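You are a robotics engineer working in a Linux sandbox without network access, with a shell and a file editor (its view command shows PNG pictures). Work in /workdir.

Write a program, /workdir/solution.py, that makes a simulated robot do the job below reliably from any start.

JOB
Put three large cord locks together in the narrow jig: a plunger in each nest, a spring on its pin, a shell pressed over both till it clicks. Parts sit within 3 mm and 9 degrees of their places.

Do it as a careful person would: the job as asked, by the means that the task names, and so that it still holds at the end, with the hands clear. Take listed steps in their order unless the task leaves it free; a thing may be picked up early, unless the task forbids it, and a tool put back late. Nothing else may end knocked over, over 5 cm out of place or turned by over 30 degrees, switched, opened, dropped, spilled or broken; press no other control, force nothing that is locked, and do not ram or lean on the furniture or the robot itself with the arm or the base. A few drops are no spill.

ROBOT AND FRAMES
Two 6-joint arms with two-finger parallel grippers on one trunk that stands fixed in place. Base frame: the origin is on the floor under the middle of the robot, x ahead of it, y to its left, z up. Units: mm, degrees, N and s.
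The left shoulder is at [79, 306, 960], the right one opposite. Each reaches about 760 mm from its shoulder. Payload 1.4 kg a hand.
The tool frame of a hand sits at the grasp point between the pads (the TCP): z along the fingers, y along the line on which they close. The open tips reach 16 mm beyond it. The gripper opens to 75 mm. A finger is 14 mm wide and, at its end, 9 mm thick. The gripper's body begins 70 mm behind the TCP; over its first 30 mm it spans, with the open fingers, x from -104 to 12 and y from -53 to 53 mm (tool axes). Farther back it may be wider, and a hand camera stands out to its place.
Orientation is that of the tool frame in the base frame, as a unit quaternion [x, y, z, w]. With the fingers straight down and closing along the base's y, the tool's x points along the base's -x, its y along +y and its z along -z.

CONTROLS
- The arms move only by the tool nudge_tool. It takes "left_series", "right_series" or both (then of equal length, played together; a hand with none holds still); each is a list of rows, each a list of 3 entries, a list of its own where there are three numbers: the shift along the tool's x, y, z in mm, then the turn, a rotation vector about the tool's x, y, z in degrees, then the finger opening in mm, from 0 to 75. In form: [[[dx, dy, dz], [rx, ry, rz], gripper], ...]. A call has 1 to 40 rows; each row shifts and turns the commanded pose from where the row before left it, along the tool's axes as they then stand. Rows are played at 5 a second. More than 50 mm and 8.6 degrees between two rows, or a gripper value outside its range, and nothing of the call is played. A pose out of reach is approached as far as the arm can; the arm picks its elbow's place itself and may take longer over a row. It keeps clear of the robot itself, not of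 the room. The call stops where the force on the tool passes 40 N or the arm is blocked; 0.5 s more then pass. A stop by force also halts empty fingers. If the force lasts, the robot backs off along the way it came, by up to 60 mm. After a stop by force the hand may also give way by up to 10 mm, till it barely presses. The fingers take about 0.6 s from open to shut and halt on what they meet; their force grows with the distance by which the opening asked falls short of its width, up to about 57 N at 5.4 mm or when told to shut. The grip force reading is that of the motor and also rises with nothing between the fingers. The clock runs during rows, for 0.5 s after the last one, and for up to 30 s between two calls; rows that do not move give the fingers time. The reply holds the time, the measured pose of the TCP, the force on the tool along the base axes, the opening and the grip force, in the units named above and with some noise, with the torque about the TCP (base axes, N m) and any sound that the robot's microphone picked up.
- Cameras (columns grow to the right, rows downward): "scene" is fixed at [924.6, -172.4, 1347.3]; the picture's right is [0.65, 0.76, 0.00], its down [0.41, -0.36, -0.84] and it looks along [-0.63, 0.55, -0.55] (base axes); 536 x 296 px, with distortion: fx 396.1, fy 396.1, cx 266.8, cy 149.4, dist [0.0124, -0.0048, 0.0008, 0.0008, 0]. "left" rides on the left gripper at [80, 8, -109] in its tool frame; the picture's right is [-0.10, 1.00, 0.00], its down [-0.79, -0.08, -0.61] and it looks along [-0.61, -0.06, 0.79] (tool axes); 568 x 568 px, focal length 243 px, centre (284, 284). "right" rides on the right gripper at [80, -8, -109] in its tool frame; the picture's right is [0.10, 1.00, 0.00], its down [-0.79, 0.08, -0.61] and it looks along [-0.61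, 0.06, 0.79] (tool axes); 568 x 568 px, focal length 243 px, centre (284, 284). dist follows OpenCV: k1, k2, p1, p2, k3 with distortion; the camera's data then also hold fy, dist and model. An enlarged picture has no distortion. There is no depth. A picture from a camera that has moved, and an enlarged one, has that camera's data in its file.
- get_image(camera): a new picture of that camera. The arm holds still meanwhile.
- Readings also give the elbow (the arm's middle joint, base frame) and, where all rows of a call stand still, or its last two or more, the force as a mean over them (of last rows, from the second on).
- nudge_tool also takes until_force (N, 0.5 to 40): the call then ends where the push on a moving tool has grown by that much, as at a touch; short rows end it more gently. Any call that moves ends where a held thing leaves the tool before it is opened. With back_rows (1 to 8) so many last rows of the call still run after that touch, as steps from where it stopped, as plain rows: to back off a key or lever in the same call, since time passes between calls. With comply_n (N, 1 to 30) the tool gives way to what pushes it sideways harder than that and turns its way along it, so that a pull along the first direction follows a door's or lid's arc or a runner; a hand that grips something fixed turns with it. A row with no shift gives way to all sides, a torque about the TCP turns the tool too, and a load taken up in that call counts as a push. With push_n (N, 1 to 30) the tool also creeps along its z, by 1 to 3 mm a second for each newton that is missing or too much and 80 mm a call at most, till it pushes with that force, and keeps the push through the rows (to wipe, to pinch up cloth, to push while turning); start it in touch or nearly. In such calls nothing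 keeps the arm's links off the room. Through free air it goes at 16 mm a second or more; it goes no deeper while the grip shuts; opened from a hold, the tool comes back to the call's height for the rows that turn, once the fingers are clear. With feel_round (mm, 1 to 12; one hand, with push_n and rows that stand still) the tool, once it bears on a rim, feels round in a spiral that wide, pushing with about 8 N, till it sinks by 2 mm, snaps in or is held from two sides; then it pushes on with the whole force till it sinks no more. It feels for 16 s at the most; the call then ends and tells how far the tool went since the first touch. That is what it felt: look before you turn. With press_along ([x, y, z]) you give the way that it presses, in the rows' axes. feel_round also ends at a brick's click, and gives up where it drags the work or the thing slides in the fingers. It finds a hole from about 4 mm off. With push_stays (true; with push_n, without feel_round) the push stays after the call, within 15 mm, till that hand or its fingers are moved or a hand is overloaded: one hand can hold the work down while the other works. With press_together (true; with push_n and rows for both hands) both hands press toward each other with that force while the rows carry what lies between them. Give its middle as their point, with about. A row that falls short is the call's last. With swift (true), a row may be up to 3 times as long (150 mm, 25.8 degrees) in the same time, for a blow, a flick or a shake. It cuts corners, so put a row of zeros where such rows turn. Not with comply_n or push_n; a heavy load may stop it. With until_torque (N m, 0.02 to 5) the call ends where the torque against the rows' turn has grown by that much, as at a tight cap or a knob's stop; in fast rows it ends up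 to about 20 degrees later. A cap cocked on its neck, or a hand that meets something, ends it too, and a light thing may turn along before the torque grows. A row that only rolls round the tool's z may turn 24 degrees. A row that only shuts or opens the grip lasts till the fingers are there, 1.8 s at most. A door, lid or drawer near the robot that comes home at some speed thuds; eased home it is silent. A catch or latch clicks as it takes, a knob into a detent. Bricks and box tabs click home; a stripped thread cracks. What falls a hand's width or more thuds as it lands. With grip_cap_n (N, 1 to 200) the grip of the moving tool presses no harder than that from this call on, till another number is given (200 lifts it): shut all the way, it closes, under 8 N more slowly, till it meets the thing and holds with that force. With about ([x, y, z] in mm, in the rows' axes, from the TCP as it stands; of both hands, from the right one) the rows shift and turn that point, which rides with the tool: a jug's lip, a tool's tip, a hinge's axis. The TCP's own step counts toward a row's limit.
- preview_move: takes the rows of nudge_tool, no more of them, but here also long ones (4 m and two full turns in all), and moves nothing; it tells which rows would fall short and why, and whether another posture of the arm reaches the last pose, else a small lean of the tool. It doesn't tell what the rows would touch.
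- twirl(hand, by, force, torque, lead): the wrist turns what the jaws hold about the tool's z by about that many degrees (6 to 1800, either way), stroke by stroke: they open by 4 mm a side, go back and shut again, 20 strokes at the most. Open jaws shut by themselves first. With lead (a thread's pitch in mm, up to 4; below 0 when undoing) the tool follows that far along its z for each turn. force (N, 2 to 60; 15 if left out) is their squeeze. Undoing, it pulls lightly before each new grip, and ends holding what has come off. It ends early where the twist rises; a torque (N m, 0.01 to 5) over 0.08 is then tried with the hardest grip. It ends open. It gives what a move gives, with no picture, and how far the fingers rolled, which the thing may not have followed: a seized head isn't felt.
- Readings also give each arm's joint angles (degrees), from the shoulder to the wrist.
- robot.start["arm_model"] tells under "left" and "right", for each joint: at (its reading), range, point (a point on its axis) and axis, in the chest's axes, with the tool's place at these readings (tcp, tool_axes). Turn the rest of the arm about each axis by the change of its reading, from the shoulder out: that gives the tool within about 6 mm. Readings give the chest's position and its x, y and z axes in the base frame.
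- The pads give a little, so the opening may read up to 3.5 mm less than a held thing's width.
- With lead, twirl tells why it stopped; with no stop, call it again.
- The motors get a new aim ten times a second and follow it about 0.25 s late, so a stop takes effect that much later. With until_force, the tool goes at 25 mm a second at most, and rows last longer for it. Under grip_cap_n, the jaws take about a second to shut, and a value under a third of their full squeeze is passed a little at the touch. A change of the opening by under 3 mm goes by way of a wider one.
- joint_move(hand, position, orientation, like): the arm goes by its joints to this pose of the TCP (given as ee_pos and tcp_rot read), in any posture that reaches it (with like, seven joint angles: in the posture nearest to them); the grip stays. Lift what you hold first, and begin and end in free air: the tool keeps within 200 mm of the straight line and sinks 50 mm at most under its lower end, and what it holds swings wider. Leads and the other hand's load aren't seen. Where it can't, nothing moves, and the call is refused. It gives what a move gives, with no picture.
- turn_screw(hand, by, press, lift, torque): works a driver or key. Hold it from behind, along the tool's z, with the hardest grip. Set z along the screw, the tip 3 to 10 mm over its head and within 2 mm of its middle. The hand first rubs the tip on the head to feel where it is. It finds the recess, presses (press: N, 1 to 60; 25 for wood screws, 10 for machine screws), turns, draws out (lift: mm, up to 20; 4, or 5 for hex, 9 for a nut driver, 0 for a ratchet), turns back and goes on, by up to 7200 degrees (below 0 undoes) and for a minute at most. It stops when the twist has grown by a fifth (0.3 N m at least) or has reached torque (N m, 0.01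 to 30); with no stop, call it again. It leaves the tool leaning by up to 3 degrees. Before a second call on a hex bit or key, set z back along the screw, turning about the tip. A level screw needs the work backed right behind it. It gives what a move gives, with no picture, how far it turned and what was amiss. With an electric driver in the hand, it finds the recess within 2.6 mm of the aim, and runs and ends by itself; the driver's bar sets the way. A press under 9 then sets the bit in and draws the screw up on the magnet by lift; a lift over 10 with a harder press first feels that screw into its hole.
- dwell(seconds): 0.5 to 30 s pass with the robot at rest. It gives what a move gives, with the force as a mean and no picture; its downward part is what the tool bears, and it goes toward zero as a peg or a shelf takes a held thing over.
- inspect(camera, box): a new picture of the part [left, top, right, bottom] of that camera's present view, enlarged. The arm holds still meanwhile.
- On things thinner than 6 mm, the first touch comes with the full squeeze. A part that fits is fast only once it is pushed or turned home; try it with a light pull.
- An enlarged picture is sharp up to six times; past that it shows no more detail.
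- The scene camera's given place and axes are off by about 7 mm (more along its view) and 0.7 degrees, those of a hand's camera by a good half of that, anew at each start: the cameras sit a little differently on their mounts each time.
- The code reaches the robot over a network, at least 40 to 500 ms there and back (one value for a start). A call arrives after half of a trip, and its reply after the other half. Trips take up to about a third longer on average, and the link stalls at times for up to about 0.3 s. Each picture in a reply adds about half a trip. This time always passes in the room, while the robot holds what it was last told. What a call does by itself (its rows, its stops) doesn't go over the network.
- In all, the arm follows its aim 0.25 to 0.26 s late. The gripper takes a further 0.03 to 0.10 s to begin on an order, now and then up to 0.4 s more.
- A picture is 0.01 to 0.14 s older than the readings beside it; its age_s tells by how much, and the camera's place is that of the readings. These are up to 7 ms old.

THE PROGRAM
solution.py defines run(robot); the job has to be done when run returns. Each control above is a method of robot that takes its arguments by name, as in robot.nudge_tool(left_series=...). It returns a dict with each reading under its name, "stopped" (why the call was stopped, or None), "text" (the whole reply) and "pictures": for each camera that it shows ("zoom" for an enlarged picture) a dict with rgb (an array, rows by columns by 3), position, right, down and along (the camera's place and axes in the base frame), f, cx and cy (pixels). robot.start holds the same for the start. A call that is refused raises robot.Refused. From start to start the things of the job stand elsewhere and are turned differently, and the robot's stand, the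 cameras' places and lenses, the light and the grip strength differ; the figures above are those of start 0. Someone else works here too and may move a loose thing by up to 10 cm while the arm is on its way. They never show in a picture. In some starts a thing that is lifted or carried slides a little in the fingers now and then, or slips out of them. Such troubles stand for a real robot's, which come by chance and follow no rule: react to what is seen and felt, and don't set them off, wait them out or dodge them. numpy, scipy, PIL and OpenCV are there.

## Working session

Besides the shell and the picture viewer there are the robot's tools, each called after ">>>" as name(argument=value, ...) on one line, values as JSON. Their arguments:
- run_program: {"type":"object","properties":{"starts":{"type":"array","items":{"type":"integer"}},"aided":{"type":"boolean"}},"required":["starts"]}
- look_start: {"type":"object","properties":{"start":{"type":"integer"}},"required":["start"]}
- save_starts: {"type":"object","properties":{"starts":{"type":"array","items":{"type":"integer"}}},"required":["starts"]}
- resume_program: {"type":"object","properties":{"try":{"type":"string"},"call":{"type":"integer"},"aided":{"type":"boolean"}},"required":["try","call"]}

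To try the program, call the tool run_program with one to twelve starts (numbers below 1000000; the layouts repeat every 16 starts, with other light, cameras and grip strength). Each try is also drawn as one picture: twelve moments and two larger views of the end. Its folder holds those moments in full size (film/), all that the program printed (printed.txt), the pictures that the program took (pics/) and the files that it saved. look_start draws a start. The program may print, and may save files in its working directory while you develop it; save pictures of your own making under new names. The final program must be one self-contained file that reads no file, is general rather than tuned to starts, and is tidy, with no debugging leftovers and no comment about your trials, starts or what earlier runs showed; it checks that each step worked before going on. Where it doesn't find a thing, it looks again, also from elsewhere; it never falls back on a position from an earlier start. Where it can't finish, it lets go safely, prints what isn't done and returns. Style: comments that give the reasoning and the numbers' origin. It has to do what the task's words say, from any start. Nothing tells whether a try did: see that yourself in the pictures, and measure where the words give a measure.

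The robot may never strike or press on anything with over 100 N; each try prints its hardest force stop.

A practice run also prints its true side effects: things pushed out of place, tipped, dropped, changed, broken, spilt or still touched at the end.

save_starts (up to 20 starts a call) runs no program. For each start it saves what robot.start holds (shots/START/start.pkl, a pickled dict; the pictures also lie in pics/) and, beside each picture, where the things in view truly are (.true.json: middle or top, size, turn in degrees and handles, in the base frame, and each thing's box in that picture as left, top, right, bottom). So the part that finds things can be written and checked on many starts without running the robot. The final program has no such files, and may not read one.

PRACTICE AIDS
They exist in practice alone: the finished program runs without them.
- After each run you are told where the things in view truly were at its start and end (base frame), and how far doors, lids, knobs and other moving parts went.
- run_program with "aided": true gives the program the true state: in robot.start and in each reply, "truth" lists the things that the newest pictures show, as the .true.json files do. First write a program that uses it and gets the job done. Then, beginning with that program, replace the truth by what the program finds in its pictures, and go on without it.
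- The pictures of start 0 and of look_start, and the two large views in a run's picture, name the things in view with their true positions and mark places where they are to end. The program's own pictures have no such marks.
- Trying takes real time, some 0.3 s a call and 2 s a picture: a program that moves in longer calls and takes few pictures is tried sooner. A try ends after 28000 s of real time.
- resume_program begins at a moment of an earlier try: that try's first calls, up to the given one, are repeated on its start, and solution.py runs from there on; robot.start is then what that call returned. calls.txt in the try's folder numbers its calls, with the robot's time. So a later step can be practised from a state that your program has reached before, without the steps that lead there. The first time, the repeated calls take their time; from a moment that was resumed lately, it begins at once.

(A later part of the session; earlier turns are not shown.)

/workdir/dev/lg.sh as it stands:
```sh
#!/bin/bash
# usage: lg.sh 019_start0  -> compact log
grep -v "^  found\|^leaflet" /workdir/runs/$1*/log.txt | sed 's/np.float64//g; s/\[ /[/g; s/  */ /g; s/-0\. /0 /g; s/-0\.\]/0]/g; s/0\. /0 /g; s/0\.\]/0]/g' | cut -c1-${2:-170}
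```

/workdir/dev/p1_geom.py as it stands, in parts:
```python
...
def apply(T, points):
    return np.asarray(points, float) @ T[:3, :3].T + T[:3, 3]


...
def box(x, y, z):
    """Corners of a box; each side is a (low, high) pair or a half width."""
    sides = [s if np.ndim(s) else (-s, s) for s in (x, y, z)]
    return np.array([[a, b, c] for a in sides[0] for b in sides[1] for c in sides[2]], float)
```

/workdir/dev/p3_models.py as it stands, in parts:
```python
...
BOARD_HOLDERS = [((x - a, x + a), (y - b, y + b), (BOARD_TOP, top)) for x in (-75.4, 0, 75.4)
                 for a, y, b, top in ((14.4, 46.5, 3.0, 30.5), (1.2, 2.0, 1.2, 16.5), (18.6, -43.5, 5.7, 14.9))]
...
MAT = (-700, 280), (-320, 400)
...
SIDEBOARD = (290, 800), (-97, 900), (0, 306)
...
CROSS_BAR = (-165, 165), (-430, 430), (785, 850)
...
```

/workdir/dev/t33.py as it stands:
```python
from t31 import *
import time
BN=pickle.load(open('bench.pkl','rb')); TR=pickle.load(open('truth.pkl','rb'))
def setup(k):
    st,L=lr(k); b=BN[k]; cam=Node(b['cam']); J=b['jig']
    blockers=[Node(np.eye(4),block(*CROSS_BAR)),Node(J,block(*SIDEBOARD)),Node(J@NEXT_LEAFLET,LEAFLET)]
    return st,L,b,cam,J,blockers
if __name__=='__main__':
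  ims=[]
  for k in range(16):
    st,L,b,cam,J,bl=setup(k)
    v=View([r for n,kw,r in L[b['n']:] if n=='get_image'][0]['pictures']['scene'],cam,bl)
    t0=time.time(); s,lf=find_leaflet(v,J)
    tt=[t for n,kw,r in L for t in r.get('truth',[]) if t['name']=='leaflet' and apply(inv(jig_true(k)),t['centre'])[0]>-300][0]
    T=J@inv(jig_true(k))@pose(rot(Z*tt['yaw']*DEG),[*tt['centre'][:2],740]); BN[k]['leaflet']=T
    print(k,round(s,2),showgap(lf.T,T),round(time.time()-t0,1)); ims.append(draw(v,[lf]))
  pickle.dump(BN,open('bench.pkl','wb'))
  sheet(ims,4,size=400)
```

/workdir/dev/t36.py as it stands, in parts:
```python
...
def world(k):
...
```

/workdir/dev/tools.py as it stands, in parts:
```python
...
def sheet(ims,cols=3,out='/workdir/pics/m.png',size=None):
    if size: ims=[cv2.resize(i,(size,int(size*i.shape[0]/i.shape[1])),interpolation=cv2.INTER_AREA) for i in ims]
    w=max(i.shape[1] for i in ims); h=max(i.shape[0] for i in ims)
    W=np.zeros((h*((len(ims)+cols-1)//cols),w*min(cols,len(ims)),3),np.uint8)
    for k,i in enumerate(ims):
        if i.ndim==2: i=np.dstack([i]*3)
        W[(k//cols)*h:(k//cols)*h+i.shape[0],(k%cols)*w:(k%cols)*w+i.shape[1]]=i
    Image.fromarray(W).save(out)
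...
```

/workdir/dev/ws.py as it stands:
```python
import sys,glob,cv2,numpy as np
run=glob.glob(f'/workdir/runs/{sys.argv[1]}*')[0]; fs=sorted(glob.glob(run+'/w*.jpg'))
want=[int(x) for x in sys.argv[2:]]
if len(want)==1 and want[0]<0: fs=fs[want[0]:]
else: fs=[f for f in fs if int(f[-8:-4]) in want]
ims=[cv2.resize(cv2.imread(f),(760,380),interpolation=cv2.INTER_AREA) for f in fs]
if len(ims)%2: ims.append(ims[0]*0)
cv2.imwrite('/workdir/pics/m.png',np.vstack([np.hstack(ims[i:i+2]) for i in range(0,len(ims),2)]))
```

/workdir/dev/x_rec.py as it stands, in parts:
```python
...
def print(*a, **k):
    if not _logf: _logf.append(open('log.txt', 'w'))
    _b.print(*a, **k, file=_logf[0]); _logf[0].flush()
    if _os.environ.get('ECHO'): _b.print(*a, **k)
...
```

```bash
cd /workdir/dev; for s in 0 13; do echo == $s; ./lg.sh 020_start$s 220 | sed -n '/at14/,$p' | grep -v "^ watch" | sed "s/'name': 'large lock //; s/'centre': //; s/'size': //; s/'foot_top_z'://; s/\.0//g"; done; ./lg.sh 020_start13 150 | grep -v "^ watch\|truth" | head -60
```

```text
== 0
 at14 146 [0.3 0.8 14.1 0.1 -0.3 -0.2] [-0.7, -0.3, 2.7] None []
 truth {plunger', [394, 465, 770], [31, 6, 24], 'yaw': 0, 'tilt': 0,  [758, 782]}
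 truth {spring', [394, 465, 781], [5, 5, 17], 'yaw': 138, 'tilt': 0,  [773, 790]}
 truth {shell', [394, 465, 780], [42, 13, 28], 'yaw': -180, 'tilt': 0,  [766, 794]}
 released 149 [0.5 -0.3 11.1 0.8 0.3 -0.2] [-1, 0.5, 1.8] [-02, -01, 1.93] []
 truth {plunger', [394, 465, 770], [31, 6, 24], 'yaw': 0, 'tilt': 0,  [758, 782]}
 truth {spring', [394, 465, 781], [5, 5, 17], 'yaw': 138, 'tilt': 0,  [773, 790]}
 truth {shell', [394, 465, 780], [42, 13, 28], 'yaw': -180, 'tilt': 0,  [766, 794]}
 released2 151 [0.5 -0.4 11.1 0.8 0.3 -0.2] [-1, 0.5, 1.8] [-02, -01, 1.93] []
 truth {plunger', [394, 464, 770], [31, 6, 24], 'yaw': 0, 'tilt': 1,  [758, 783]}
 truth {spring', [394, 464, 781], [5, 5, 17], 'yaw': 139, 'tilt': 1,  [773, 790]}
 truth {shell', [394, 464, 780], [42, 13, 28], 'yaw': -179, 'tilt': 1,  [766, 795]}
 regripped 154 [0.2 0.7 11.1 -0.6 0.4 0 ] [1.8, 1.2, 0.6] [1.68, 1.2, 0.47] []
 truth {plunger', [394, 465, 770], [31, 6, 24], 'yaw': 0, 'tilt': 1,  [758, 783]}
 truth {spring', [394, 465, 781], [5, 5, 17], 'yaw': 139, 'tilt': 1,  [773, 790]}
 truth {shell', [394, 464, 787], [42, 13, 28], 'yaw': -179, 'tilt': 1,  [773, 802]}
 pull0 157 [0.3 0.7 18.1 -0.6 0.5 0 ] [-0.3, -0.1, -3.5] [0.82, 0.11, -3.64] []
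 truth {plunger', [394, 464, 770], [31, 6, 24], 'yaw': 0, 'tilt': 4,  [758, 783]}
 truth {spring', [394, 464, 781], [5, 5, 17], 'yaw': 138, 'tilt': 4,  [773, 790]}
 truth {shell', [394, 464, 781], [42, 13, 28], 'yaw': -179, 'tilt': 1,  [767, 795]}
 back 160 [0.5 0.9 12. -0.4 0.2 -0.1] [-2, -1.8, 2.3] [-2.75, -1.28, 2.52] []
 truth {plunger', [395, 465, 770], [31, 6, 24], 'yaw': 0, 'tilt': 1,  [758, 782]}
 truth {spring', [395, 465, 781], [5, 5, 17], 'yaw': 138, 'tilt': 1,  [773, 790]}
 truth {shell', [395, 465, 780], [42, 13, 28], 'yaw': -179, 'tilt': 1,  [766, 794]}
 press 3 163 [-1.1 0.1 10.6 -0.5 0.4 0 ] [-4.1, -1.4, 4.9] [-3.53, -1.97, 5.86] []
 truth {plunger', [394, 465, 770], [31, 6, 24], 'yaw': 1, 'tilt': 1,  [758, 783]}
 truth {spring', [395, 465, 781], [5, 5, 17], 'yaw': 139, 'tilt': 1,  [773, 790]}
 truth {shell', [394, 464, 788], [42, 13, 28], 'yaw': -179, 'tilt': 1,  [773, 802]}
 pull 3 166 [0 0.6 18.3 -0.4 0.2 0 ] [1.1, 1.2, -4.4] [0.78, 0.14, -3.75] []
 truth {plunger', [394, 465, 770], [31, 6, 24], 'yaw': 0, 'tilt': 2,  [758, 783]}
 truth {spring', [394, 464, 781], [5, 5, 17], 'yaw': 139, 'tilt': 1,  [773, 790]}
 truth {shell', [394, 464, 783], [42, 13, 28], 'yaw': -179, 'tilt': 1,  [768, 797]}
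 back 169 [-0.2 0.6 13.2 -0.4 -0.1 -0.1] [0.3, -0.1, 3.1] [-0.51, 0.39, 2.68] []
 truth {plunger', [395, 465, 770], [31, 6, 24], 'yaw': 0, 'tilt': 1,  [757, 782]}
 truth {spring', [395, 464, 781], [5, 5, 17], 'yaw': 138, 'tilt': 1,  [772, 789]}
 truth {shell', [395, 464, 779], [42, 13, 28], 'yaw': -179, 'tilt': 1,  [765, 793]}
 press 6 172 [-0.7 0.2 9.4 -0.5 0.5 0 ] [-3, -0.2, 10.1] [-31, -1.29, 10] ['heard: snap']
 truth {plunger', [394, 464, 778], [31, 6, 24], 'yaw': 0, 'tilt': 1,  [766, 791]}
 truth {spring', [394, 464, 789], [5, 5, 17], 'yaw': 138, 'tilt': 1,  [781, 798]}
 truth {shell', [394, 464, 787], [42, 13, 28], 'yaw': -179, 'tilt': 1,  [773, 801]}
 pull 6 175 [0.5 0.6 18. -0.5 0.2 0.1] [1.3, 0.7, -3.5] [0.23, -0.14, -43] []
 truth {plunger', [394, 465, 773], [31, 6, 24], 'yaw': 0, 'tilt': 1,  [761, 785]}
 truth {spring', [394, 464, 784], [5, 5, 17], 'yaw': 138, 'tilt': 1,  [776, 793]}
 truth {shell', [394, 464, 782], [42, 13, 28], 'yaw': -179, 'tilt': 1,  [768, 796]}
 back 178 [0 0.3 12.8 -0.4 -0.1 0 ] [0.1, -0.1, 3] [-0.71, 09, 2.98] []
 truth {plunger', [395, 465, 770], [31, 6, 24], 'yaw': 0, 'tilt': 1,  [757, 782]}
 truth {spring', [395, 465, 781], [5, 5, 17], 'yaw': 139, 'tilt': 1,  [772, 789]}
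 truth {shell', [395, 465, 779], [42, 13, 28], 'yaw': -179, 'tilt': 1,  [764, 793]}
 press 10 181 [-1. -0.1 9.1 -0.5 0.4 0 ] [-7.4, -2.6, 20.3] [-6.75, -2.48, 20.2] []
 truth {plunger', [393, 464, 779], [31, 6, 24], 'yaw': 0, 'tilt': 1,  [766, 791]}
 truth {spring', [394, 464, 790], [5, 5, 17], 'yaw': 139, 'tilt': 1,  [781, 798]}
 truth {shell', [393, 464, 788], [42, 13, 28], 'yaw': -179, 'tilt': 1,  [774, 802]}
 pull 10 184 [0.9 0.6 18.5 -0.4 0.2 0.1] [0.5, -1.3, -4.4] [0.38, 0.36, -4.15] []
 truth {plunger', [394, 465, 774], [31, 6, 24], 'yaw': 0, 'tilt': 1,  [762, 786]}
 truth {spring', [394, 464, 785], [5, 5, 17], 'yaw': 139, 'tilt': 1,  [777, 794]}
 truth {shell', [394, 464, 783], [42, 13, 28], 'yaw': -179, 'tilt': 1,  [769, 797]}
 back 187 [0.2 0.3 13.7 -0.3 -0.2 0.1] [-1.1, 0, 2] [-0.88, 0.14, 2.74] []
 truth {plunger', [395, 465, 769], [31, 6, 24], 'yaw': 0, 'tilt': 1,  [757, 782]}
 truth {spring', [395, 465, 781], [5, 5, 17], 'yaw': 139, 'tilt': 1,  [772, 789]}
 truth {shell', [395, 465, 778], [42, 13, 28], 'yaw': -179, 'tilt': 1,  [764, 793]}
 press 16 190 [-1.6 0.1 9. -0.1 -0.3 0.1] [-8.4, -2.5, 29.4] [-8.64, -1.6, 29.58] []
 truth {plunger', [393, 464, 780], [31, 6, 24], 'yaw': 0, 'tilt': 1,  [768, 792]}
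 truth {spring', [393, 464, 791], [5, 5, 17], 'yaw': 139, 'tilt': 1,  [782, 799]}
 truth {shell', [393, 464, 789], [42, 13, 28], 'yaw': -179, 'tilt': 1,  [775, 803]}
 pull 16 193 [1.4 0.5 19.9 -0.1 -0.3 0.2] [-0.9, -0.8, -3.3] [-0.26, 0.23, -3.24] []
 truth {plunger', [393, 465, 775], [31, 6, 24], 'yaw': 0, 'tilt': 1,  [763, 787]}
 truth {spring', [394, 464, 786], [5, 5, 17], 'yaw': 139, 'tilt': 1,  [777, 794]}
 truth {shell', [393, 464, 784], [42, 13, 28], 'yaw': -179, 'tilt': 1,  [770, 798]}
 back 196 [0.9 0.1 14.8 -0.1 -0.4 0.3] [-2.3, 0, 2.4] [-1.31, -0.31, 2.26] []
 seated [-0.1 -0.4 -1.3 -0.3 0.3 0.9]
 truth {plunger', [394, 465, 770], [31, 6, 24], 'yaw': 0, 'tilt': 0,  [758, 782]}
 truth {spring', [394, 465, 781], [5, 5, 17], 'yaw': 139, 'tilt': 0,  [773, 790]}
 truth {shell', [394, 465, 779], [42, 13, 28], 'yaw': -179, 'tilt': 0,  [765, 793]}
== 13
 at14 135 [-0.4 -0.6 15.1 0.3 -0.1 0 ] [-1.3, 0.1, 2.9] None []
 truth {plunger', [394, 415, 770], [31, 6, 24], 'yaw': 0, 'tilt': 0,  [758, 782]}
 truth {shell', [394, 415, 780], [42, 13, 28], 'yaw': 0, 'tilt': 0,  [766, 794]}
 released 138 [-0.1 -0.2 11.1 -0.4 0 0.3] [-3.1, -2.5, 2.4] [-3.16, -1.11, 2.35] []
 truth {plunger', [394, 415, 770], [31, 6, 24], 'yaw': 0, 'tilt': 0,  [758, 782]}
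 truth {shell', [394, 415, 780], [42, 13, 28], 'yaw': 0, 'tilt': 0,  [766, 794]}
 released2 140 [-0.1 -0.2 11.1 -0.4 0.1 0.3] [-3.1, -2.5, 2.4] [-3.16, -1.11, 2.35] []
 truth {plunger', [394, 415, 770], [31, 6, 24], 'yaw': 0, 'tilt': 0,  [758, 782]}
 truth {shell', [394, 414, 780], [42, 13, 28], 'yaw': 0, 'tilt': 0,  [766, 794]}
 regripped 143 [-0.2 -0.4 11.1 -0.1 0.2 0 ] [-1.3, -0.6, 2.4] [-1.28, -0.43, 1.88] []
 truth {plunger', [394, 415, 770], [31, 6, 24], 'yaw': 0, 'tilt': 0,  [758, 782]}
 truth {shell', [395, 415, 787], [42, 13, 28], 'yaw': 0, 'tilt': 0,  [773, 801]}
 pull0 146 [-0.1 -0.2 17.7 0 -0.1 0.1] [0.8, 0.5, -4.8] [0.99, 0.2, -4] []
 truth {plunger', [394, 415, 770], [31, 6, 24], 'yaw': 0, 'tilt': 0,  [758, 783]}
 truth {shell', [394, 414, 781], [42, 13, 28], 'yaw': 0, 'tilt': 0,  [767, 795]}
 back 149 [-0.9 -0.6 11.7 -0.1 0.4 0.1] [-1, -0.8, 2.7] [-0.66, 03, 31] []
 truth {plunger', [395, 415, 770], [31, 6, 24], 'yaw': 0, 'tilt': 1,  [758, 782]}
 truth {shell', [395, 415, 779], [42, 13, 28], 'yaw': 0, 'tilt': 1,  [765, 793]}
 press 3 152 [-0.1 0.1 9.5 0 -0.4 0.1] [-2.7, 0, 6.4] [-2.94, -0.45, 6.41] ['heard: snap']
 truth {plunger', [395, 415, 778], [31, 6, 24], 'yaw': 0, 'tilt': 1,  [766, 790]}
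 truth {shell', [395, 415, 787], [42, 13, 28], 'yaw': 0, 'tilt': 1,  [773, 801]}
 pull 3 155 [-0.3 0.1 17.8 0.1 -0.2 0.2] [1.5, 0.1, -3.8] [0.57, 0.29, -4.15] []
 truth {plunger', [394, 415, 772], [31, 6, 24], 'yaw': 0, 'tilt': 1,  [760, 784]}
 truth {shell', [394, 415, 781], [42, 13, 28], 'yaw': 0, 'tilt': 1,  [767, 795]}
 back 158 [-0.8 0 12. 0.1 0.3 0.2] [0, -0.1, 3.2] [-06, 09, 3.18] []
 truth {plunger', [395, 415, 770], [31, 6, 24], 'yaw': 0, 'tilt': 1,  [757, 782]}
 truth {shell', [395, 415, 779], [42, 13, 28], 'yaw': 0, 'tilt': 1,  [764, 793]}
 press 6 161 [0.3 0.3 9.2 0.2 -0.1 0.1] [-10.5, -3.5, 21.7] [-9.57, -23, 21.37] []
 truth {plunger', [395, 415, 778], [31, 6, 24], 'yaw': 0, 'tilt': 1,  [766, 791]}
 truth {shell', [395, 415, 787], [42, 13, 28], 'yaw': 0, 'tilt': 1,  [773, 802]}
 pull 6 164 [-0.2 0.4 18.4 0.1 0 0.2] [0.8, -0.5, -4.5] [0.36, -0.25, -4.5] []
 truth {plunger', [394, 415, 772], [31, 6, 24], 'yaw': 0, 'tilt': 1,  [760, 785]}
 truth {shell', [394, 415, 781], [42, 13, 28], 'yaw': 0, 'tilt': 1,  [767, 796]}
 back 167 [-0.8 0.1 12.1 -0.1 0.7 0.2] [-1.6, -0.2, 2.9] [-0.46, -0.46, 2.87] []
 truth {plunger', [395, 415, 769], [31, 6, 24], 'yaw': 0, 'tilt': 0,  [757, 782]}
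 truth {shell', [395, 415, 778], [42, 13, 28], 'yaw': 0, 'tilt': 0,  [764, 793]}
 press 10 170 [0.8 0.1 8.8 -0.4 0 0.1] [-16, -1.3, 31.1] [-15.28, -0.5, 30.56] []
 truth {plunger', [395, 415, 779], [31, 6, 24], 'yaw': 0, 'tilt': 0,  [766, 791]}
 truth {shell', [395, 415, 788], [42, 13, 28], 'yaw': 0, 'tilt': 0,  [774, 802]}
 pull 10 173 [-0.4 0 18.6 -0.1 0.3 0.1] [-0.8, 0.6, -4.6] [05, 0.89, -4.34] []
 truth {plunger', [394, 415, 772], [31, 6, 24], 'yaw': 0, 'tilt': 1,  [760, 785]}
 truth {shell', [394, 415, 781], [42, 13, 28], 'yaw': 0, 'tilt': 1,  [767, 795]}
 back 176 [-1. 0 12.1 -0.2 0.7 0.2] [1.2, 0.3, 2] [-0.11, 0.45, 2.92] []
 truth {plunger', [394, 415, 770], [31, 6, 24], 'yaw': 0, 'tilt': 0,  [758, 783]}
 truth {shell', [394, 415, 779], [42, 13, 28], 'yaw': 0, 'tilt': 1,  [765, 793]}
 press 16 179 [-0.4 0.4 10 -0.5 0.7 0.1] [-1.2, 1.1, 5.1] None ['stops so far: 1, the hardest at 46 N', 'stopped in row 8 (left hand): the force on the tool passed its limit at 46 N (the readings are from after the stop)
 truth {plunger', [390, 414, 791], [31, 6, 24], 'yaw': 0, 'tilt': 2,  [778, 804]}
 truth {shell', [390, 414, 800], [42, 13, 28], 'yaw': 0, 'tilt': 2,  [785, 815]}
 pull 16 182 [-4.8 -1. 31. -0.5 1.4 0.2] [1.2, -0.9, -5] [0.97, 0.59, -3.9] ['stops so far: 1, the hardest at 46 N']
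 truth {plunger', [389, 413, 784], [31, 6, 24], 'yaw': 0, 'tilt': 2,  [771, 797]}
 truth {shell', [389, 413, 793], [42, 13, 28], 'yaw': 0, 'tilt': 2,  [778, 808]}
 back 185 [-6. -1.6 24.1 -0.8 2.2 0.2] [-2.4, -0.9, 1.9] [-2.13, -0.89, 2.52] ['stops so far: 1, the hardest at 46 N']
 seated [-5.7 -1.5 12.7 -1. 2. 0.1]
plunger 0: t=11 call 19 left cost 0.0 final True from [426. 135. 751.] axis [0 1. 0] along [0.31 0 -0.95] cpu 0.3
 fix left 0.94 [-12.3 6.7 1.4] [-2.1 0.6 1.5]
 fix left 0.96 [-4.9 -3.3 -0.6] [0 -0.5 0.1]
 confirm 25 plunger (0.9678835247609824, 0.9444733992151164) [1.5 -0.3 0.7] [0.6 0.2 0.4]
 miss [-1. 1.1 0.5 -0.7 -0.3 -0.8] was 16.4 F [-0.1, -0.9, 2.2]
 miss [-2.2 1.1 -0.4 -0.4 -0.8 -0.1] was 15.9 F [-0.6, 0.9, 2.5]
 miss [-1. 0.5 0.5 -0.3 0 0 ] was 2.3 F [-0.5, 0.5, 2.7]
 grip 5.6 18.4
 fix left 0.89 [-0.5 2.9 -0.7] [0.1 0.1 0.2]
 miss [-1.1 -1.5 -1.2 -0.6 -0.4 -0.6] was 13.0 F [0.4, -0.2, 2.9]
 miss [-0.5 -1.8 -0.4 -0.3 0 -0.1] was 2.1 F [1.4, 1.7, 1.4]
 miss [0.7 -0.2 0.4 -0.2 0 0 ] was 1.8 F [-0.2, 0.1, 3.0]
 miss [-0.4 0 0.9 -0.2 0.1 0.2] was 10.9 F [-0.9, -0.7, 4.9]
 seated [0.1 0.2 0.1 -1.2 -0.3 0.6]
spring 0: t=108 call 58 left cost 0.0 final True from [342. 372. 748.] axis [0 1. 0] along [0.31 0 -0.95] cpu 0.9
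 fix left 0.95 [0.3 0.1 -0.1] [0.1 -0.1 0 ]
 confirm 62 spring ((0.9989325263346784), (0.9597603054220831)) [-0.7 0.2 -0.3] [-0.1 0 0 ]
 miss [0.2 1.2 0.1 -0.6 0.1 0.2] was 20.4 F [-1.0, -0.8, 2.0]
 miss [0.2 -0.3 0.1 -0.4 -0.1 0.3] was 10.8 F [-2.0, -0.2, 2.3]
 grip 4.3 16.1
 fix left 0.93 [0.3 0.7 -0.1] [0.2 -0.3 0 ]
 miss [2.2 -0.5 -0.5 -2.9 -1.9 0.1] was 14.7 F [-0.5, 0.9, 2.6]
 miss [0.1 -1.4 0.9 -1.1 -0.5 -0.3] was 1.7 F [0.4, 0.4, 2.1]
 miss [-0.3 -0.3 1. 3.3 0.9 0.2] was 1.3 F [-1.0, 0.2, 2.1]
 miss [-1.6 1.7 4.6 3.3 0.8 0.8] was 11.2 F [-1.6, -0.5, 10.6]
 seated [-0.4 1.2 3.4 3. 0.5 0.9]
shell 0: t=169 call 92 left cost 2.5 final True from [617. 223. 754.] axis [0 1. 0] along [0.67 0 -0.74] cpu 0.3
 fix left 0.87 [0.9 -3.9 -1.4] [0.2 -0.2 -0.1]
 confirm 96 shell (0.9995713080285642, 0.9967152705085475) [0.4 -0.4 0.5] [-1.1 1.9 1.1]
 miss [-2.5 0.5 -0.3 -0.4 -0.2 -0.1] was 17.1 F [-1.6, 0.5, 2.3]
 miss [-0.2 -0.4 -0.6 -0.3 -0.1 0 ] was 2.6 F [-1.8, 1.0, 3.5]
 miss [-1.3 -1.5 -0.2 -0.3 -0.3 0 ] was 23.3 F [0.0, 1.0, 2.7]
 miss [-0.3 1.3 1.1 -0.3 -0.3 -0.1] was 2.0 F [-0.2, -0.5, 2.8]
 grip 11.6 36.8
 fix left 0.93 [-0.8 0.3 -1.9] [-0.1 0.1 0.1]
 miss [1.9 1.2 0.4 0 -0.6 -0.1] was 12.0 F [-0.5, -0.2, 2.6]
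 miss [1. 0.7 1. 0.1 -0.5 -0.1] was 2.1 F [-0.9, 0.6, 2.2]
 miss [0.2 0.1 -0.1 0 -0.5 -0.2] was 1.4 F [-2.2, 0.2, 2.4]
 miss [0.9 1.2 0 0.4 -0.3 0.1] was 8.8 F [-1.3, -0.9, 2.5]
 miss [0.4 -0.1 -0.1 0.2 0.1 0 ] was 1.3 F [-0.1, -0.1, 1.9]
 at14 135 [-0.4 -0.6 15.1 0.3 -0.1 0 ] [-1.3, 0.1, 2.9] None []
 released 138 [-0.1 -0.2 11.1 -0.4 0 0.3] [-3.1, -2.5, 2.4] [-3.16, -1.11, 2.35] []
 released2 140 [-0.1 -0.2 11.1 -0.4 0.1 0.3] [-3.1, -2.5, 2.4] [-3.16, -1.11, 2.35] []
 regripped 143 [-0.2 -0.4 11.1 -0.1 0.2 0 ] [-1.3, -0.6, 2.4] [-1.28, -0.43, 1.88] []
 pull0 146 [-0.1 -0.2 17.7 0 -0.1 0.1] [0.8, 0.5, -4.8] [0.99, 0.2, -4.0] []
 back 149 [-0.9 -0.6 11.7 -0.1 0.4 0.1] [-1.0, -0.8, 2.7] [-0.66, 0.03, 3.01] []
 press 3 152 [-0.1 0.1 9.5 0 -0.4 0.1] [-2.7, 0.0, 6.4] [-2.94, -0.45, 6.41] ['heard: snap']
 pull 3 155 [-0.3 0.1 17.8 0.1 -0.2 0.2] [1.5, 0.1, -3.8] [0.57, 0.29, -4.15] []
 back 158 [-0.8 0 12. 0.1 0.3 0.2] [0.0, -0.1, 3.2] [-0.06, 0.09, 3.18] []
 press 6 161 [0.3 0.3 9.2 0.2 -0.1 0.1] [-10.5, -3.5, 21.7] [-9.57, -2.03, 21.37] []
 pull 6 164 [-0.2 0.4 18.4 0.1 0 0.2] [0.8, -0.5, -4.5] [0.36, -0.25, -4.5] []
 back 167 [-0.8 0.1 12.1 -0.1 0.7 0.2] [-1.6, -0.2, 2.9] [-0.46, -0.46, 2.87] []
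 press 10 170 [0.8 0.1 8.8 -0.4 0 0.1] [-16.0, -1.3, 31.1] [-15.28, -0.5, 30.56] []
 pull 10 173 [-0.4 0 18.6 -0.1 0.3 0.1] [-0.8, 0.6, -4.6] [0.05, 0.89, -4.34] []
 back 176 [-1. 0 12.1 -0.2 0.7 0.2] [1.2, 0.3, 2.0] [-0.11, 0.45, 2.92] []
 press 16 179 [-0.4 0.4 10 -0.5 0.7 0.1] [-1.2, 1.1, 5.1] None ['stops so far: 1, the hardest at 46 N', 'stopped in row 8 (left hand): the force on th
 pull 16 182 [-4.8 -1. 31. -0.5 1.4 0.2] [1.2, -0.9, -5.0] [0.97, 0.59, -3.9] ['stops so far: 1, the hardest at 46 N']
 back 185 [-6. -1.6 24.1 -0.8 2.2 0.2] [-2.4, -0.9, 1.9] [-2.13, -0.89, 2.52] ['stops so far: 1, the hardest at 46 N']
 seated [-5.7 -1.5 12.7 -1. 2. 0.1]
```

```bash
cd /workdir/dev; ./lg.sh 020_start13 190 | sed -n '/^spring 0/,/^shell 0/p' | tail -14; python ws.py 020_start13 80 83 86 91; ls ../runs/020_start13/w00[78]* ../runs/020_start13/w009*; python - <<'EOF'
import pickle
for run in ('019_start0',):
  f=open(f'/workdir/runs/{run}/rec.pkl','rb'); st=pickle.load(f); i=0
  try:
    while 1:
      n,k,r=pickle.load(f); i+=1
      if 'heard' in r['text']: print(run,i,n,r.get('heard'))
  except EOFError: pass
EOF
```

```text
 watch 72 0.93 0.88 0.75 0.90 1.00 | tool [0 0.4 0.6] [0.1 -0.1 0 ] | spring [-0.8 0 -0.5] [0 1.4 0 ]
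 fix left 0.93 [0.3 0.7 -0.1] [0.2 -0.3 0 ]
 watch 76 0.88 0.76 0.67 0.99 0.86 0.93 0.00 | tool [-0.6 -0.3 -0.4] [0.2 -0.4 0.4] | plunger [0 0 -0.1] [0.1 0.1 0.2] | spring [0.5 0 -0.9] [0 0.3 0 ]
 watch 79 0.78 0.77 0.71 0.98 0.90 0.85 0.94 | tool [-0.4 -0.6 0 ] [0 0.1 0.1] | plunger [0 0 0] [0.1 0 0.2] | spring [0.5 0 0.6] [-0.1 -3.2 0 ]
 miss [2.2 -0.5 -0.5 -2.9 -1.9 0.1] was 14.7 F [-0.5, 0.9, 2.6]
 watch 82 0.78 0.82 0.70 0.99 0.85 0.84 1.00 | tool [0.2 0 0 ] [0 -0.1 0 ] | plunger [0 0 0] [0 0 0] | spring [0 0 -0.2] [0 -1.2 0 ]
 miss [0.1 -1.4 0.9 -1.1 -0.5 -0.3] was 1.7 F [0.4, 0.4, 2.1]
 watch 85 0.78 0.84 0.72 0.98 0.84 0.64 0.89 | tool [-0.1 0.3 0 ] [0 0 0] | plunger [0 0 0] [-0.1 0 0 ] | spring [-0.5 0 -0.7] [0.2 3.5 -0.1]
 miss [-0.3 -0.3 1. 3.3 0.9 0.2] was 1.3 F [-1.0, 0.2, 2.1]
 watch 88 0.79 0.82 0.79 0.97 0.89 0.98 0.80 | tool [0 0.5 0.7] [0 0 0.1] | plunger [0 -0.1 -0.1] [0 -0.1 -0.5] | spring [-0.4 0 -0.2] [-0.1 3. 0 ]
 miss [-1.6 1.7 4.6 3.3 0.8 0.8] was 11.2 F [-1.6, -0.5, 10.6]
 watch 92 0.80 0.84 0.61 0.99 0.85 0.00 0.00 | tool [0.4 0.1 -0.4] [0 -0.1 0 ] | plunger [-0.1 0 0 ] [0 0 -0.1] | spring [0 0 0] [0 0 0]
 seated [-0.4 1.2 3.4 3. 0.5 0.9]
shell 0: t=169 call 92 left cost 2.5 final True from [617. 223. 754.] axis [0 1. 0] along [0.67 0 -0.74] cpu 0.3
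../runs/020_start13/w0072.jpg
../runs/020_start13/w0076.jpg
../runs/020_start13/w0079.jpg
../runs/020_start13/w0082.jpg
../runs/020_start13/w0085.jpg
../runs/020_start13/w0088.jpg
../runs/020_start13/w0092.jpg
../runs/020_start13/w0096.jpg
../runs/020_start13/w0099.jpgTraceback (most recent call last):
  File "/workdir/dev/ws.py", line 8, in <module>
    cv2.imwrite('/workdir/pics/m.png',np.vstack([np.hstack(ims[i:i+2]) for i in range(0,len(ims),2)]))
                                      ~~~~~~~~~^^^^^^^^^^^^^^^^^^^^^^^^^^^^^^^^^^^^^^^^^^^^^^^^^^^^^^
    return _nx.concatenate(arrs, 0, dtype=dtype, casting=casting)
           ~~~~~~~~~~~~~~~^^^^^^^^^^^^^^^^^^^^^^^^^^^^^^^^^^^^^^^
ValueError: need at least one array to concatenate
```

```bash
cd /workdir/dev; python ws.py 020_start13 82 85 88 92; python - <<'EOF'
import pickle
for run in ('019_start0','020_start0'):
  f=open(f'/workdir/runs/{run}/rec.pkl','rb'); st=pickle.load(f); i=0
  try:
    while 1:
      n,k,r=pickle.load(f); i+=1
      if 'heard' in r['text'] or 'snap' in r['text']: print(run,i,n,r.get('heard'), [k for k in r if not k.startswith(('left','right'))])
      if run[2]=='9' and 144<i<160: print(i,n,r.get('time'),r.get('left_ft_force'),repr(r['text'][:100]) if n!='nudge_tool' else len(k['left_series']))
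  except EOFError: pass
EOF
```

```text
145 nudge_tool 225.5 [0.2, 0.5, 3.5] 3
146 inspect None None '3.84 times; it has an f, cx and cy of its own'
147 inspect None None '5.99 times; it has an f, cx and cy of its own'
148 nudge_tool 229.6 [-0.3, -0.2, 3.4] 3
149 inspect None None '3.84 times; it has an f, cx and cy of its own'
150 inspect None None '5.88 times; it has an f, cx and cy of its own'
151 nudge_tool 232.8 [-1.8, -0.9, 6.5] 3
152 inspect None None '3.81 times; it has an f, cx and cy of its own'
153 inspect None None '5.99 times; it has an f, cx and cy of its own'
154 nudge_tool 236.2 [-6.4, -3.8, 12.7] 3
155 inspect None None '3.81 times; it has an f, cx and cy of its own'
156 inspect None None '5.99 times; it has an f, cx and cy of its own'
157 nudge_tool 239.5 [-4.0, -1.1, 17.1] 3
158 inspect None None '3.81 times; it has an f, cx and cy of its own'
159 inspect None None '5.99 times; it has an f, cx and cy of its own'
020_start0 170 nudge_tool snap ['stopped', 'text', 'time', 'chest position', 'chest axes', 'heard', 'truth', 'pictures']
```

View /workdir/pics/m.png

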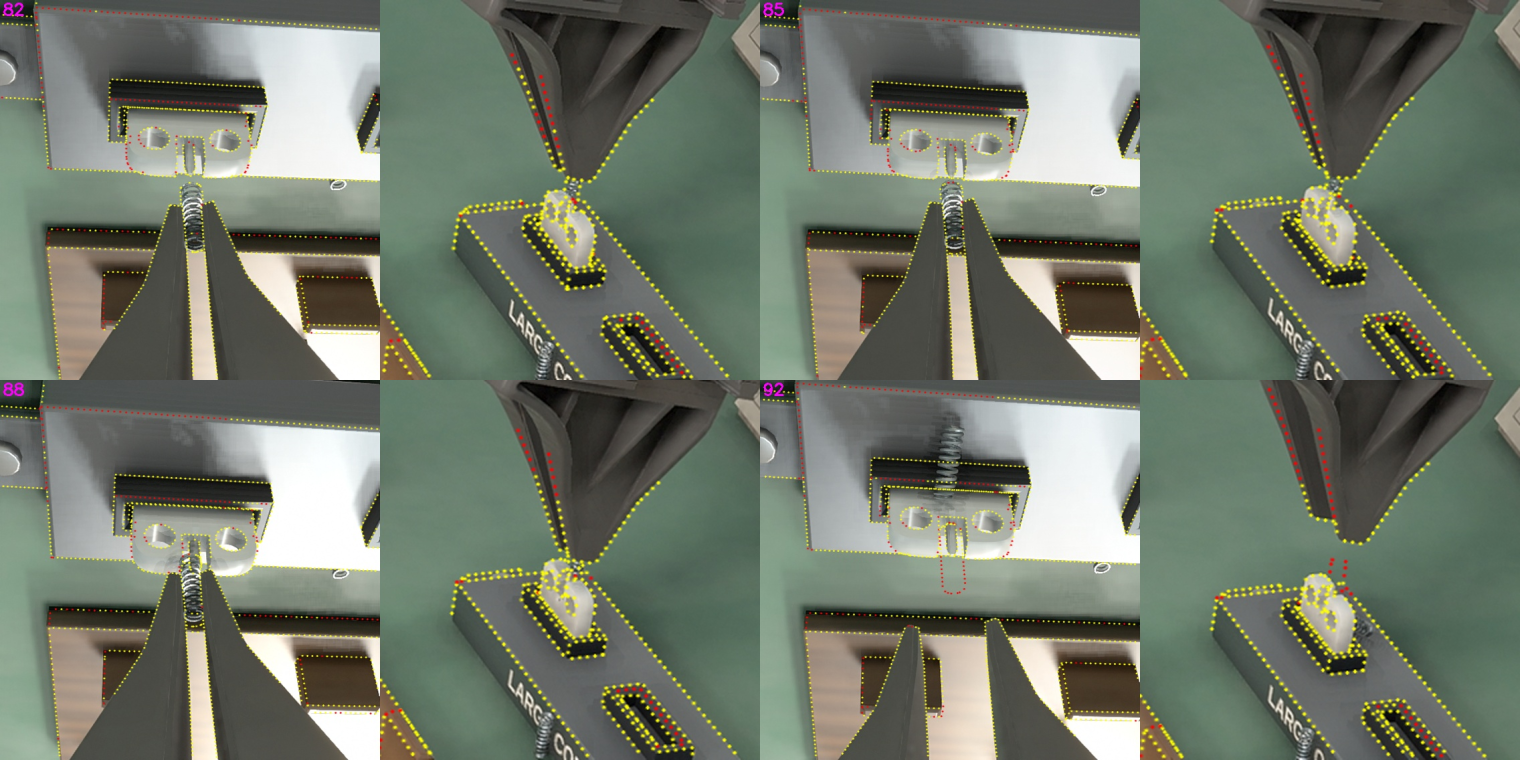

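```bash
cd /workdir/dev; cat t36.py; cat tools.py | head -60
```

```text
from t33 import *
class Fake:
    def __init__(s,st): s.start=st
def world(k):
    st,L=lr(k); b=BN[k]; B=Bench(Fake(st)); J=b['jig']; C=J@inv(jig_true(k))
    B.scene.node.reset(b['cam'],None); B.jig=Node(J,JIG); B.board=Node(b['board'],BOARD); B.leaflet=Node(b['leaflet'],LEAFLET)
    B.blockers+=[Node(J,block(*SIDEBOARD)),Node(J@NEXT_LEAFLET,LEAFLET),B.leaflet]
    for a in B.arms: a.sync(a.chain.forward(PARKED[a.hand]))
    for t in TR[k]:
        kind=[x for x in KINDS if x.name in t['name']][0]; Rz=rot(Z*t['yaw']*DEG); c=np.array(t['centre'])
        rest=np.eye(3) if t['tilt']<20 else rot(Y*np.pi/2) if kind is PLUNGER and c[2]>754 else rot(X*np.pi/2)
        if t['tilt']>20 and kind is SPRING: Rz=rot(Z*(t['yaw']+90)*DEG)
        c[2]=(749 if t['foot_top_z'][0]>745 else 740)+kind.height(rest); B.parts.append(Part(kind,C@pose(Rz@rest,c),spread(1,1)))
    return B
def tilt(T): return np.arcsin(-T[2,0])/DEG
def play(B,order,verbose=True):
    tot=0
    for kind,nest in order:
        for _ in range(4):
            t0=time.time(); P=Planner(B,kind,nest); m=P.first_transfer(B.loose(kind))
            if m is None: print('  NO PLAN',kind.name,nest,'last',P.last.min(),[round(P.costs(p.T,B.space(without=[p])).min(),1) for p in B.loose(kind)]); B.loose(kind)[0].reset(P.seat,None); B.loose(kind)[0].nest=nest; break
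            eye=B.scene.node.T[:3,3]; c1,t1=grasp_costs(m.arm,kind,m.part.T,B.space(without=[m.part]),eye); c2,t2=grasp_costs(m.arm,kind,m.target@shift(kind.drop*Z*m.final),B.space(without=[m.part],nest=nest if m.final else None),eye)
            ax='xyz'[np.abs(grasps(kind)[0][m.key][:3,1]).argmax()]
            print(f'{kind.name[:2]}{nest}{"" if m.final else "*"}:{m.arm.hand[0]}{ax} {tilt(t1[m.key]):.0f}/{tilt(t2[m.key]):.0f} {c1[m.key]:.1f}+{c2[m.key]:.1f}'+(f' [{time.time()-t0:.0f}s]' if time.time()-t0>3 else ''),end=' | ')
            m.part.reset(m.target,spread(1,1))
            if m.final: m.part.nest=nest; break
    print()
LEAF=[(k,0) for k in KINDS]+[(k,n) for k in KINDS for n in(1,2)]
if __name__=='__main__':
  for k in map(int,sys.argv[1:]):
    print(k,end=': '); play(world(k),LEAF)
import json,glob,pickle,os,sys
from PIL import Image
def loadpic(run,n,cam=None):
    if isinstance(run,str) and run.startswith('shots'): f=f'/workdir/{run}/pics/000_{cam}.png'
    else: f=sorted(glob.glob(f'/workdir/runs/{run}*/pics/{n:03d}_{cam or "*"}.png'))[0]
    p=json.load(open(f[:-4]+'.json')); p['rgb']=np.array(Image.open(f).convert('RGB')); return p
def draw(view,bodies,up=1,gamma=0.7,step=5,crop=None):
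    im=(255*(view.rgb/255.)**gamma).astype(np.uint8); im=cv2.resize(im,None,fx=up,fy=up,interpolation=cv2.INTER_CUBIC)
    for b in bodies:
        p=b.shape.probe(view,b,bodies,4,step)
        if not p.n: continue
        s=p.pull(np.zeros(p.n),1.0)[1]
        for (u,v),k in zip(p.uv,s):
            cv2.circle(im,(int(round(((u+.5)*up-.5)*8)),int(round(((v+.5)*up-.5)*8))),6,(255,255,0) if k>.5 else (255,0,0),-1,cv2.LINE_AA,3)
    if crop is not None: im=im[crop[1]*up:crop[3]*up,crop[0]*up:crop[2]*up]
    return im
def sheet(ims,cols=3,out='/workdir/pics/m.png',size=None):
    if size: ims=[cv2.resize(i,(size,int(size*i.shape[0]/i.shape[1])),interpolation=cv2.INTER_AREA) for i in ims]
    w=max(i.shape[1] for i in ims); h=max(i.shape[0] for i in ims)
    W=np.zeros((h*((len(ims)+cols-1)//cols),w*min(cols,len(ims)),3),np.uint8)
    for k,i in enumerate(ims):
        if i.ndim==2: i=np.dstack([i]*3)
        W[(k//cols)*h:(k//cols)*h+i.shape[0],(k%cols)*w:(k%cols)*w+i.shape[1]]=i
    Image.fromarray(W).save(out)
np.set_printoptions(precision=2,suppress=True,linewidth=170)
from scipy.spatial import cKDTree
def calib(pairs,P,free,blurs=(4,3,2,1.5,1,1),others=(),sig=2.0,verbose=True):
    """bodies have .make(P)->Shape"""
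    bodies=list({id(b):b for b in [b for _,b in pairs]+list(others)}.values())
    nodes=list({id(n):n for v,b in pairs for n in (v.cam,b) if n.info is not None}.values())
    slot={id(n):slice(6*k,6*k+6) for k,n in enumerate(nodes)}; N=6*len(nodes); size=N+len(free); P0=dict(P)
    for blur in blurs:
        makers={b.make for b in bodies}
        base={m:m(P) for m in makers}
        for b in bodies: b.shape=base[b.make]
        eps=0.05
        pert={m:[m(dict(P,**{k:P[k]+eps})) for k in free] for m in makers}
        probes=[p for p in (Probe(v,b,bodies,2.5*blur+2,4) for v,b in pairs) if p.n]
        H0,g0,rows=np.zeros((size,size)),np.zeros(size),[]
        for n in nodes: H0[slot[id(n)],slot[id(n)]]=n.info; g0[slot[id(n)]]=n.info@gap(n.prior,n.T)
        for k,name in enumerate(free): H0[N+k,N+k]=1/sig**2; g0[N+k]=(P0[name]-P[name])/sig**2
        for p in probes:
            J=np.zeros((p.n,size))
            for n,part in((p.body,p.by_body),(p.view.cam,p.by_cam)):
                if n.info is not None: J[:,slot[id(n)]]=part
            bi=inv(p.body.T); eye=apply(bi,p.view.cam.T[:3,3]); loc=apply(bi,p.points); pl=p.by_body[:,:3]@p.body.T[:3,:3]
            for k,s in enumerate(pert[p.body.make]):
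                if s.edges.shape==p.body.shape.edges.shape and np.allclose(s.edges,p.body.shape.edges): continue
                a,b,n0,n1=s.edges.transpose(1,0,2); sight=unit(eye-(a+b)/2); f0,f1=(n0*sight).sum(1),(n1*sight).sum(1)
                seen=(f0*f1<0)|(s.sharp&(np.minimum(f0,f1)>0.1)); a=a[seen]; d=b[seen]-a
                t=np.clip(((loc[:,None]-a)*d).sum(2)/(d*d).sum(1),0,1); q=a+t[...,None]*d-loc[:,None]
                dist=np.linalg.norm(q,axis=2); j=dist.argmin(1); q=q[np.arange(p.n),j]
                J[:,N+k]=np.where(dist.min(1)<1.5,np.clip((q*pl).sum(1)/eps,-3*np.linalg.norm(pl,axis=1),3*np.linalg.norm(pl,axis=1)),0)
            rows.append(J)
        d=np.zeros(size)
        for _ in range(8):
            H,g=H0.copy(),g0.copy()
            for p,J in zip(probes,rows):
                t,s=p.pull(J@d,blur); JW=J.T*(s/max(2.,blur)**2); H+=JW@J; g+=JW@t
            d=np.linalg.solve(H,g)
```

```bash
cd /workdir/dev; cat > t51.py <<'EOF'
from t36 import *
def top(k,B,S=0.75):
    im=np.full((540,600,3),245,np.uint8); J=B.jig.T; c=J[:2,3]*0+[500,J[1,3]-20 if abs(J[0,0])<.9 else 330]
    px=lambda p:np.c_[(np.atleast_2d(p)[:,0]-10)*S, 270-(np.atleast_2d(p)[:,1]-c[1])*S].round().astype(np.int32)
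    def poly(P,col,fill=True):
        h=cv2.convexHull(px(P)); cv2.fillPoly(im,[h],col) if fill else cv2.polylines(im,[h],True,col,1)
    poly(apply(J,box(*MAT,0)),(200,230,200)); poly(apply(J,box(*SIDEBOARD)),(120,60,60)); poly(box(*CROSS_BAR),(150,150,150))
    poly(apply(B.leaflet.T,box(210,96.5,0)),(255,255,255)); poly(apply(B.leaflet.T,box(210,96.5,0)),(0,0,0),False)
    poly(apply(B.board.T,box(110,64,0)),(190,140,90))
    for h in BOARD_HOLDERS: poly(apply(B.board.T,box(*h)),(110,70,30))
    poly(apply(J,box(105,26,0)),(90,90,90)); cv2.putText(im,'0',tuple(px(apply(J,[-68,0,0]))[0]),0,.5,(255,255,0),1)
    for p in B.parts: poly(apply(p.T,p.shape.corners),{'plunger':(255,0,0),'spring':(0,0,0),'shell':(0,0,255)}[p.kind.name])
    for y in (300,-300):
        for r in (4,600,700): cv2.circle(im,tuple(px([60,y])[0]),int(r*S),(255,0,255),1)
    cv2.putText(im,f'L{k}',(5,25),0,.9,(0,0,0),2); return im
if __name__=='__main__': sheet([top(k,world(k)) for k in map(int,sys.argv[1:])],3)
EOF
OMP_NUM_THREADS=1 timeout 200 python t51.py 2 4 5 9 12 15
```

```text
(no output)
```

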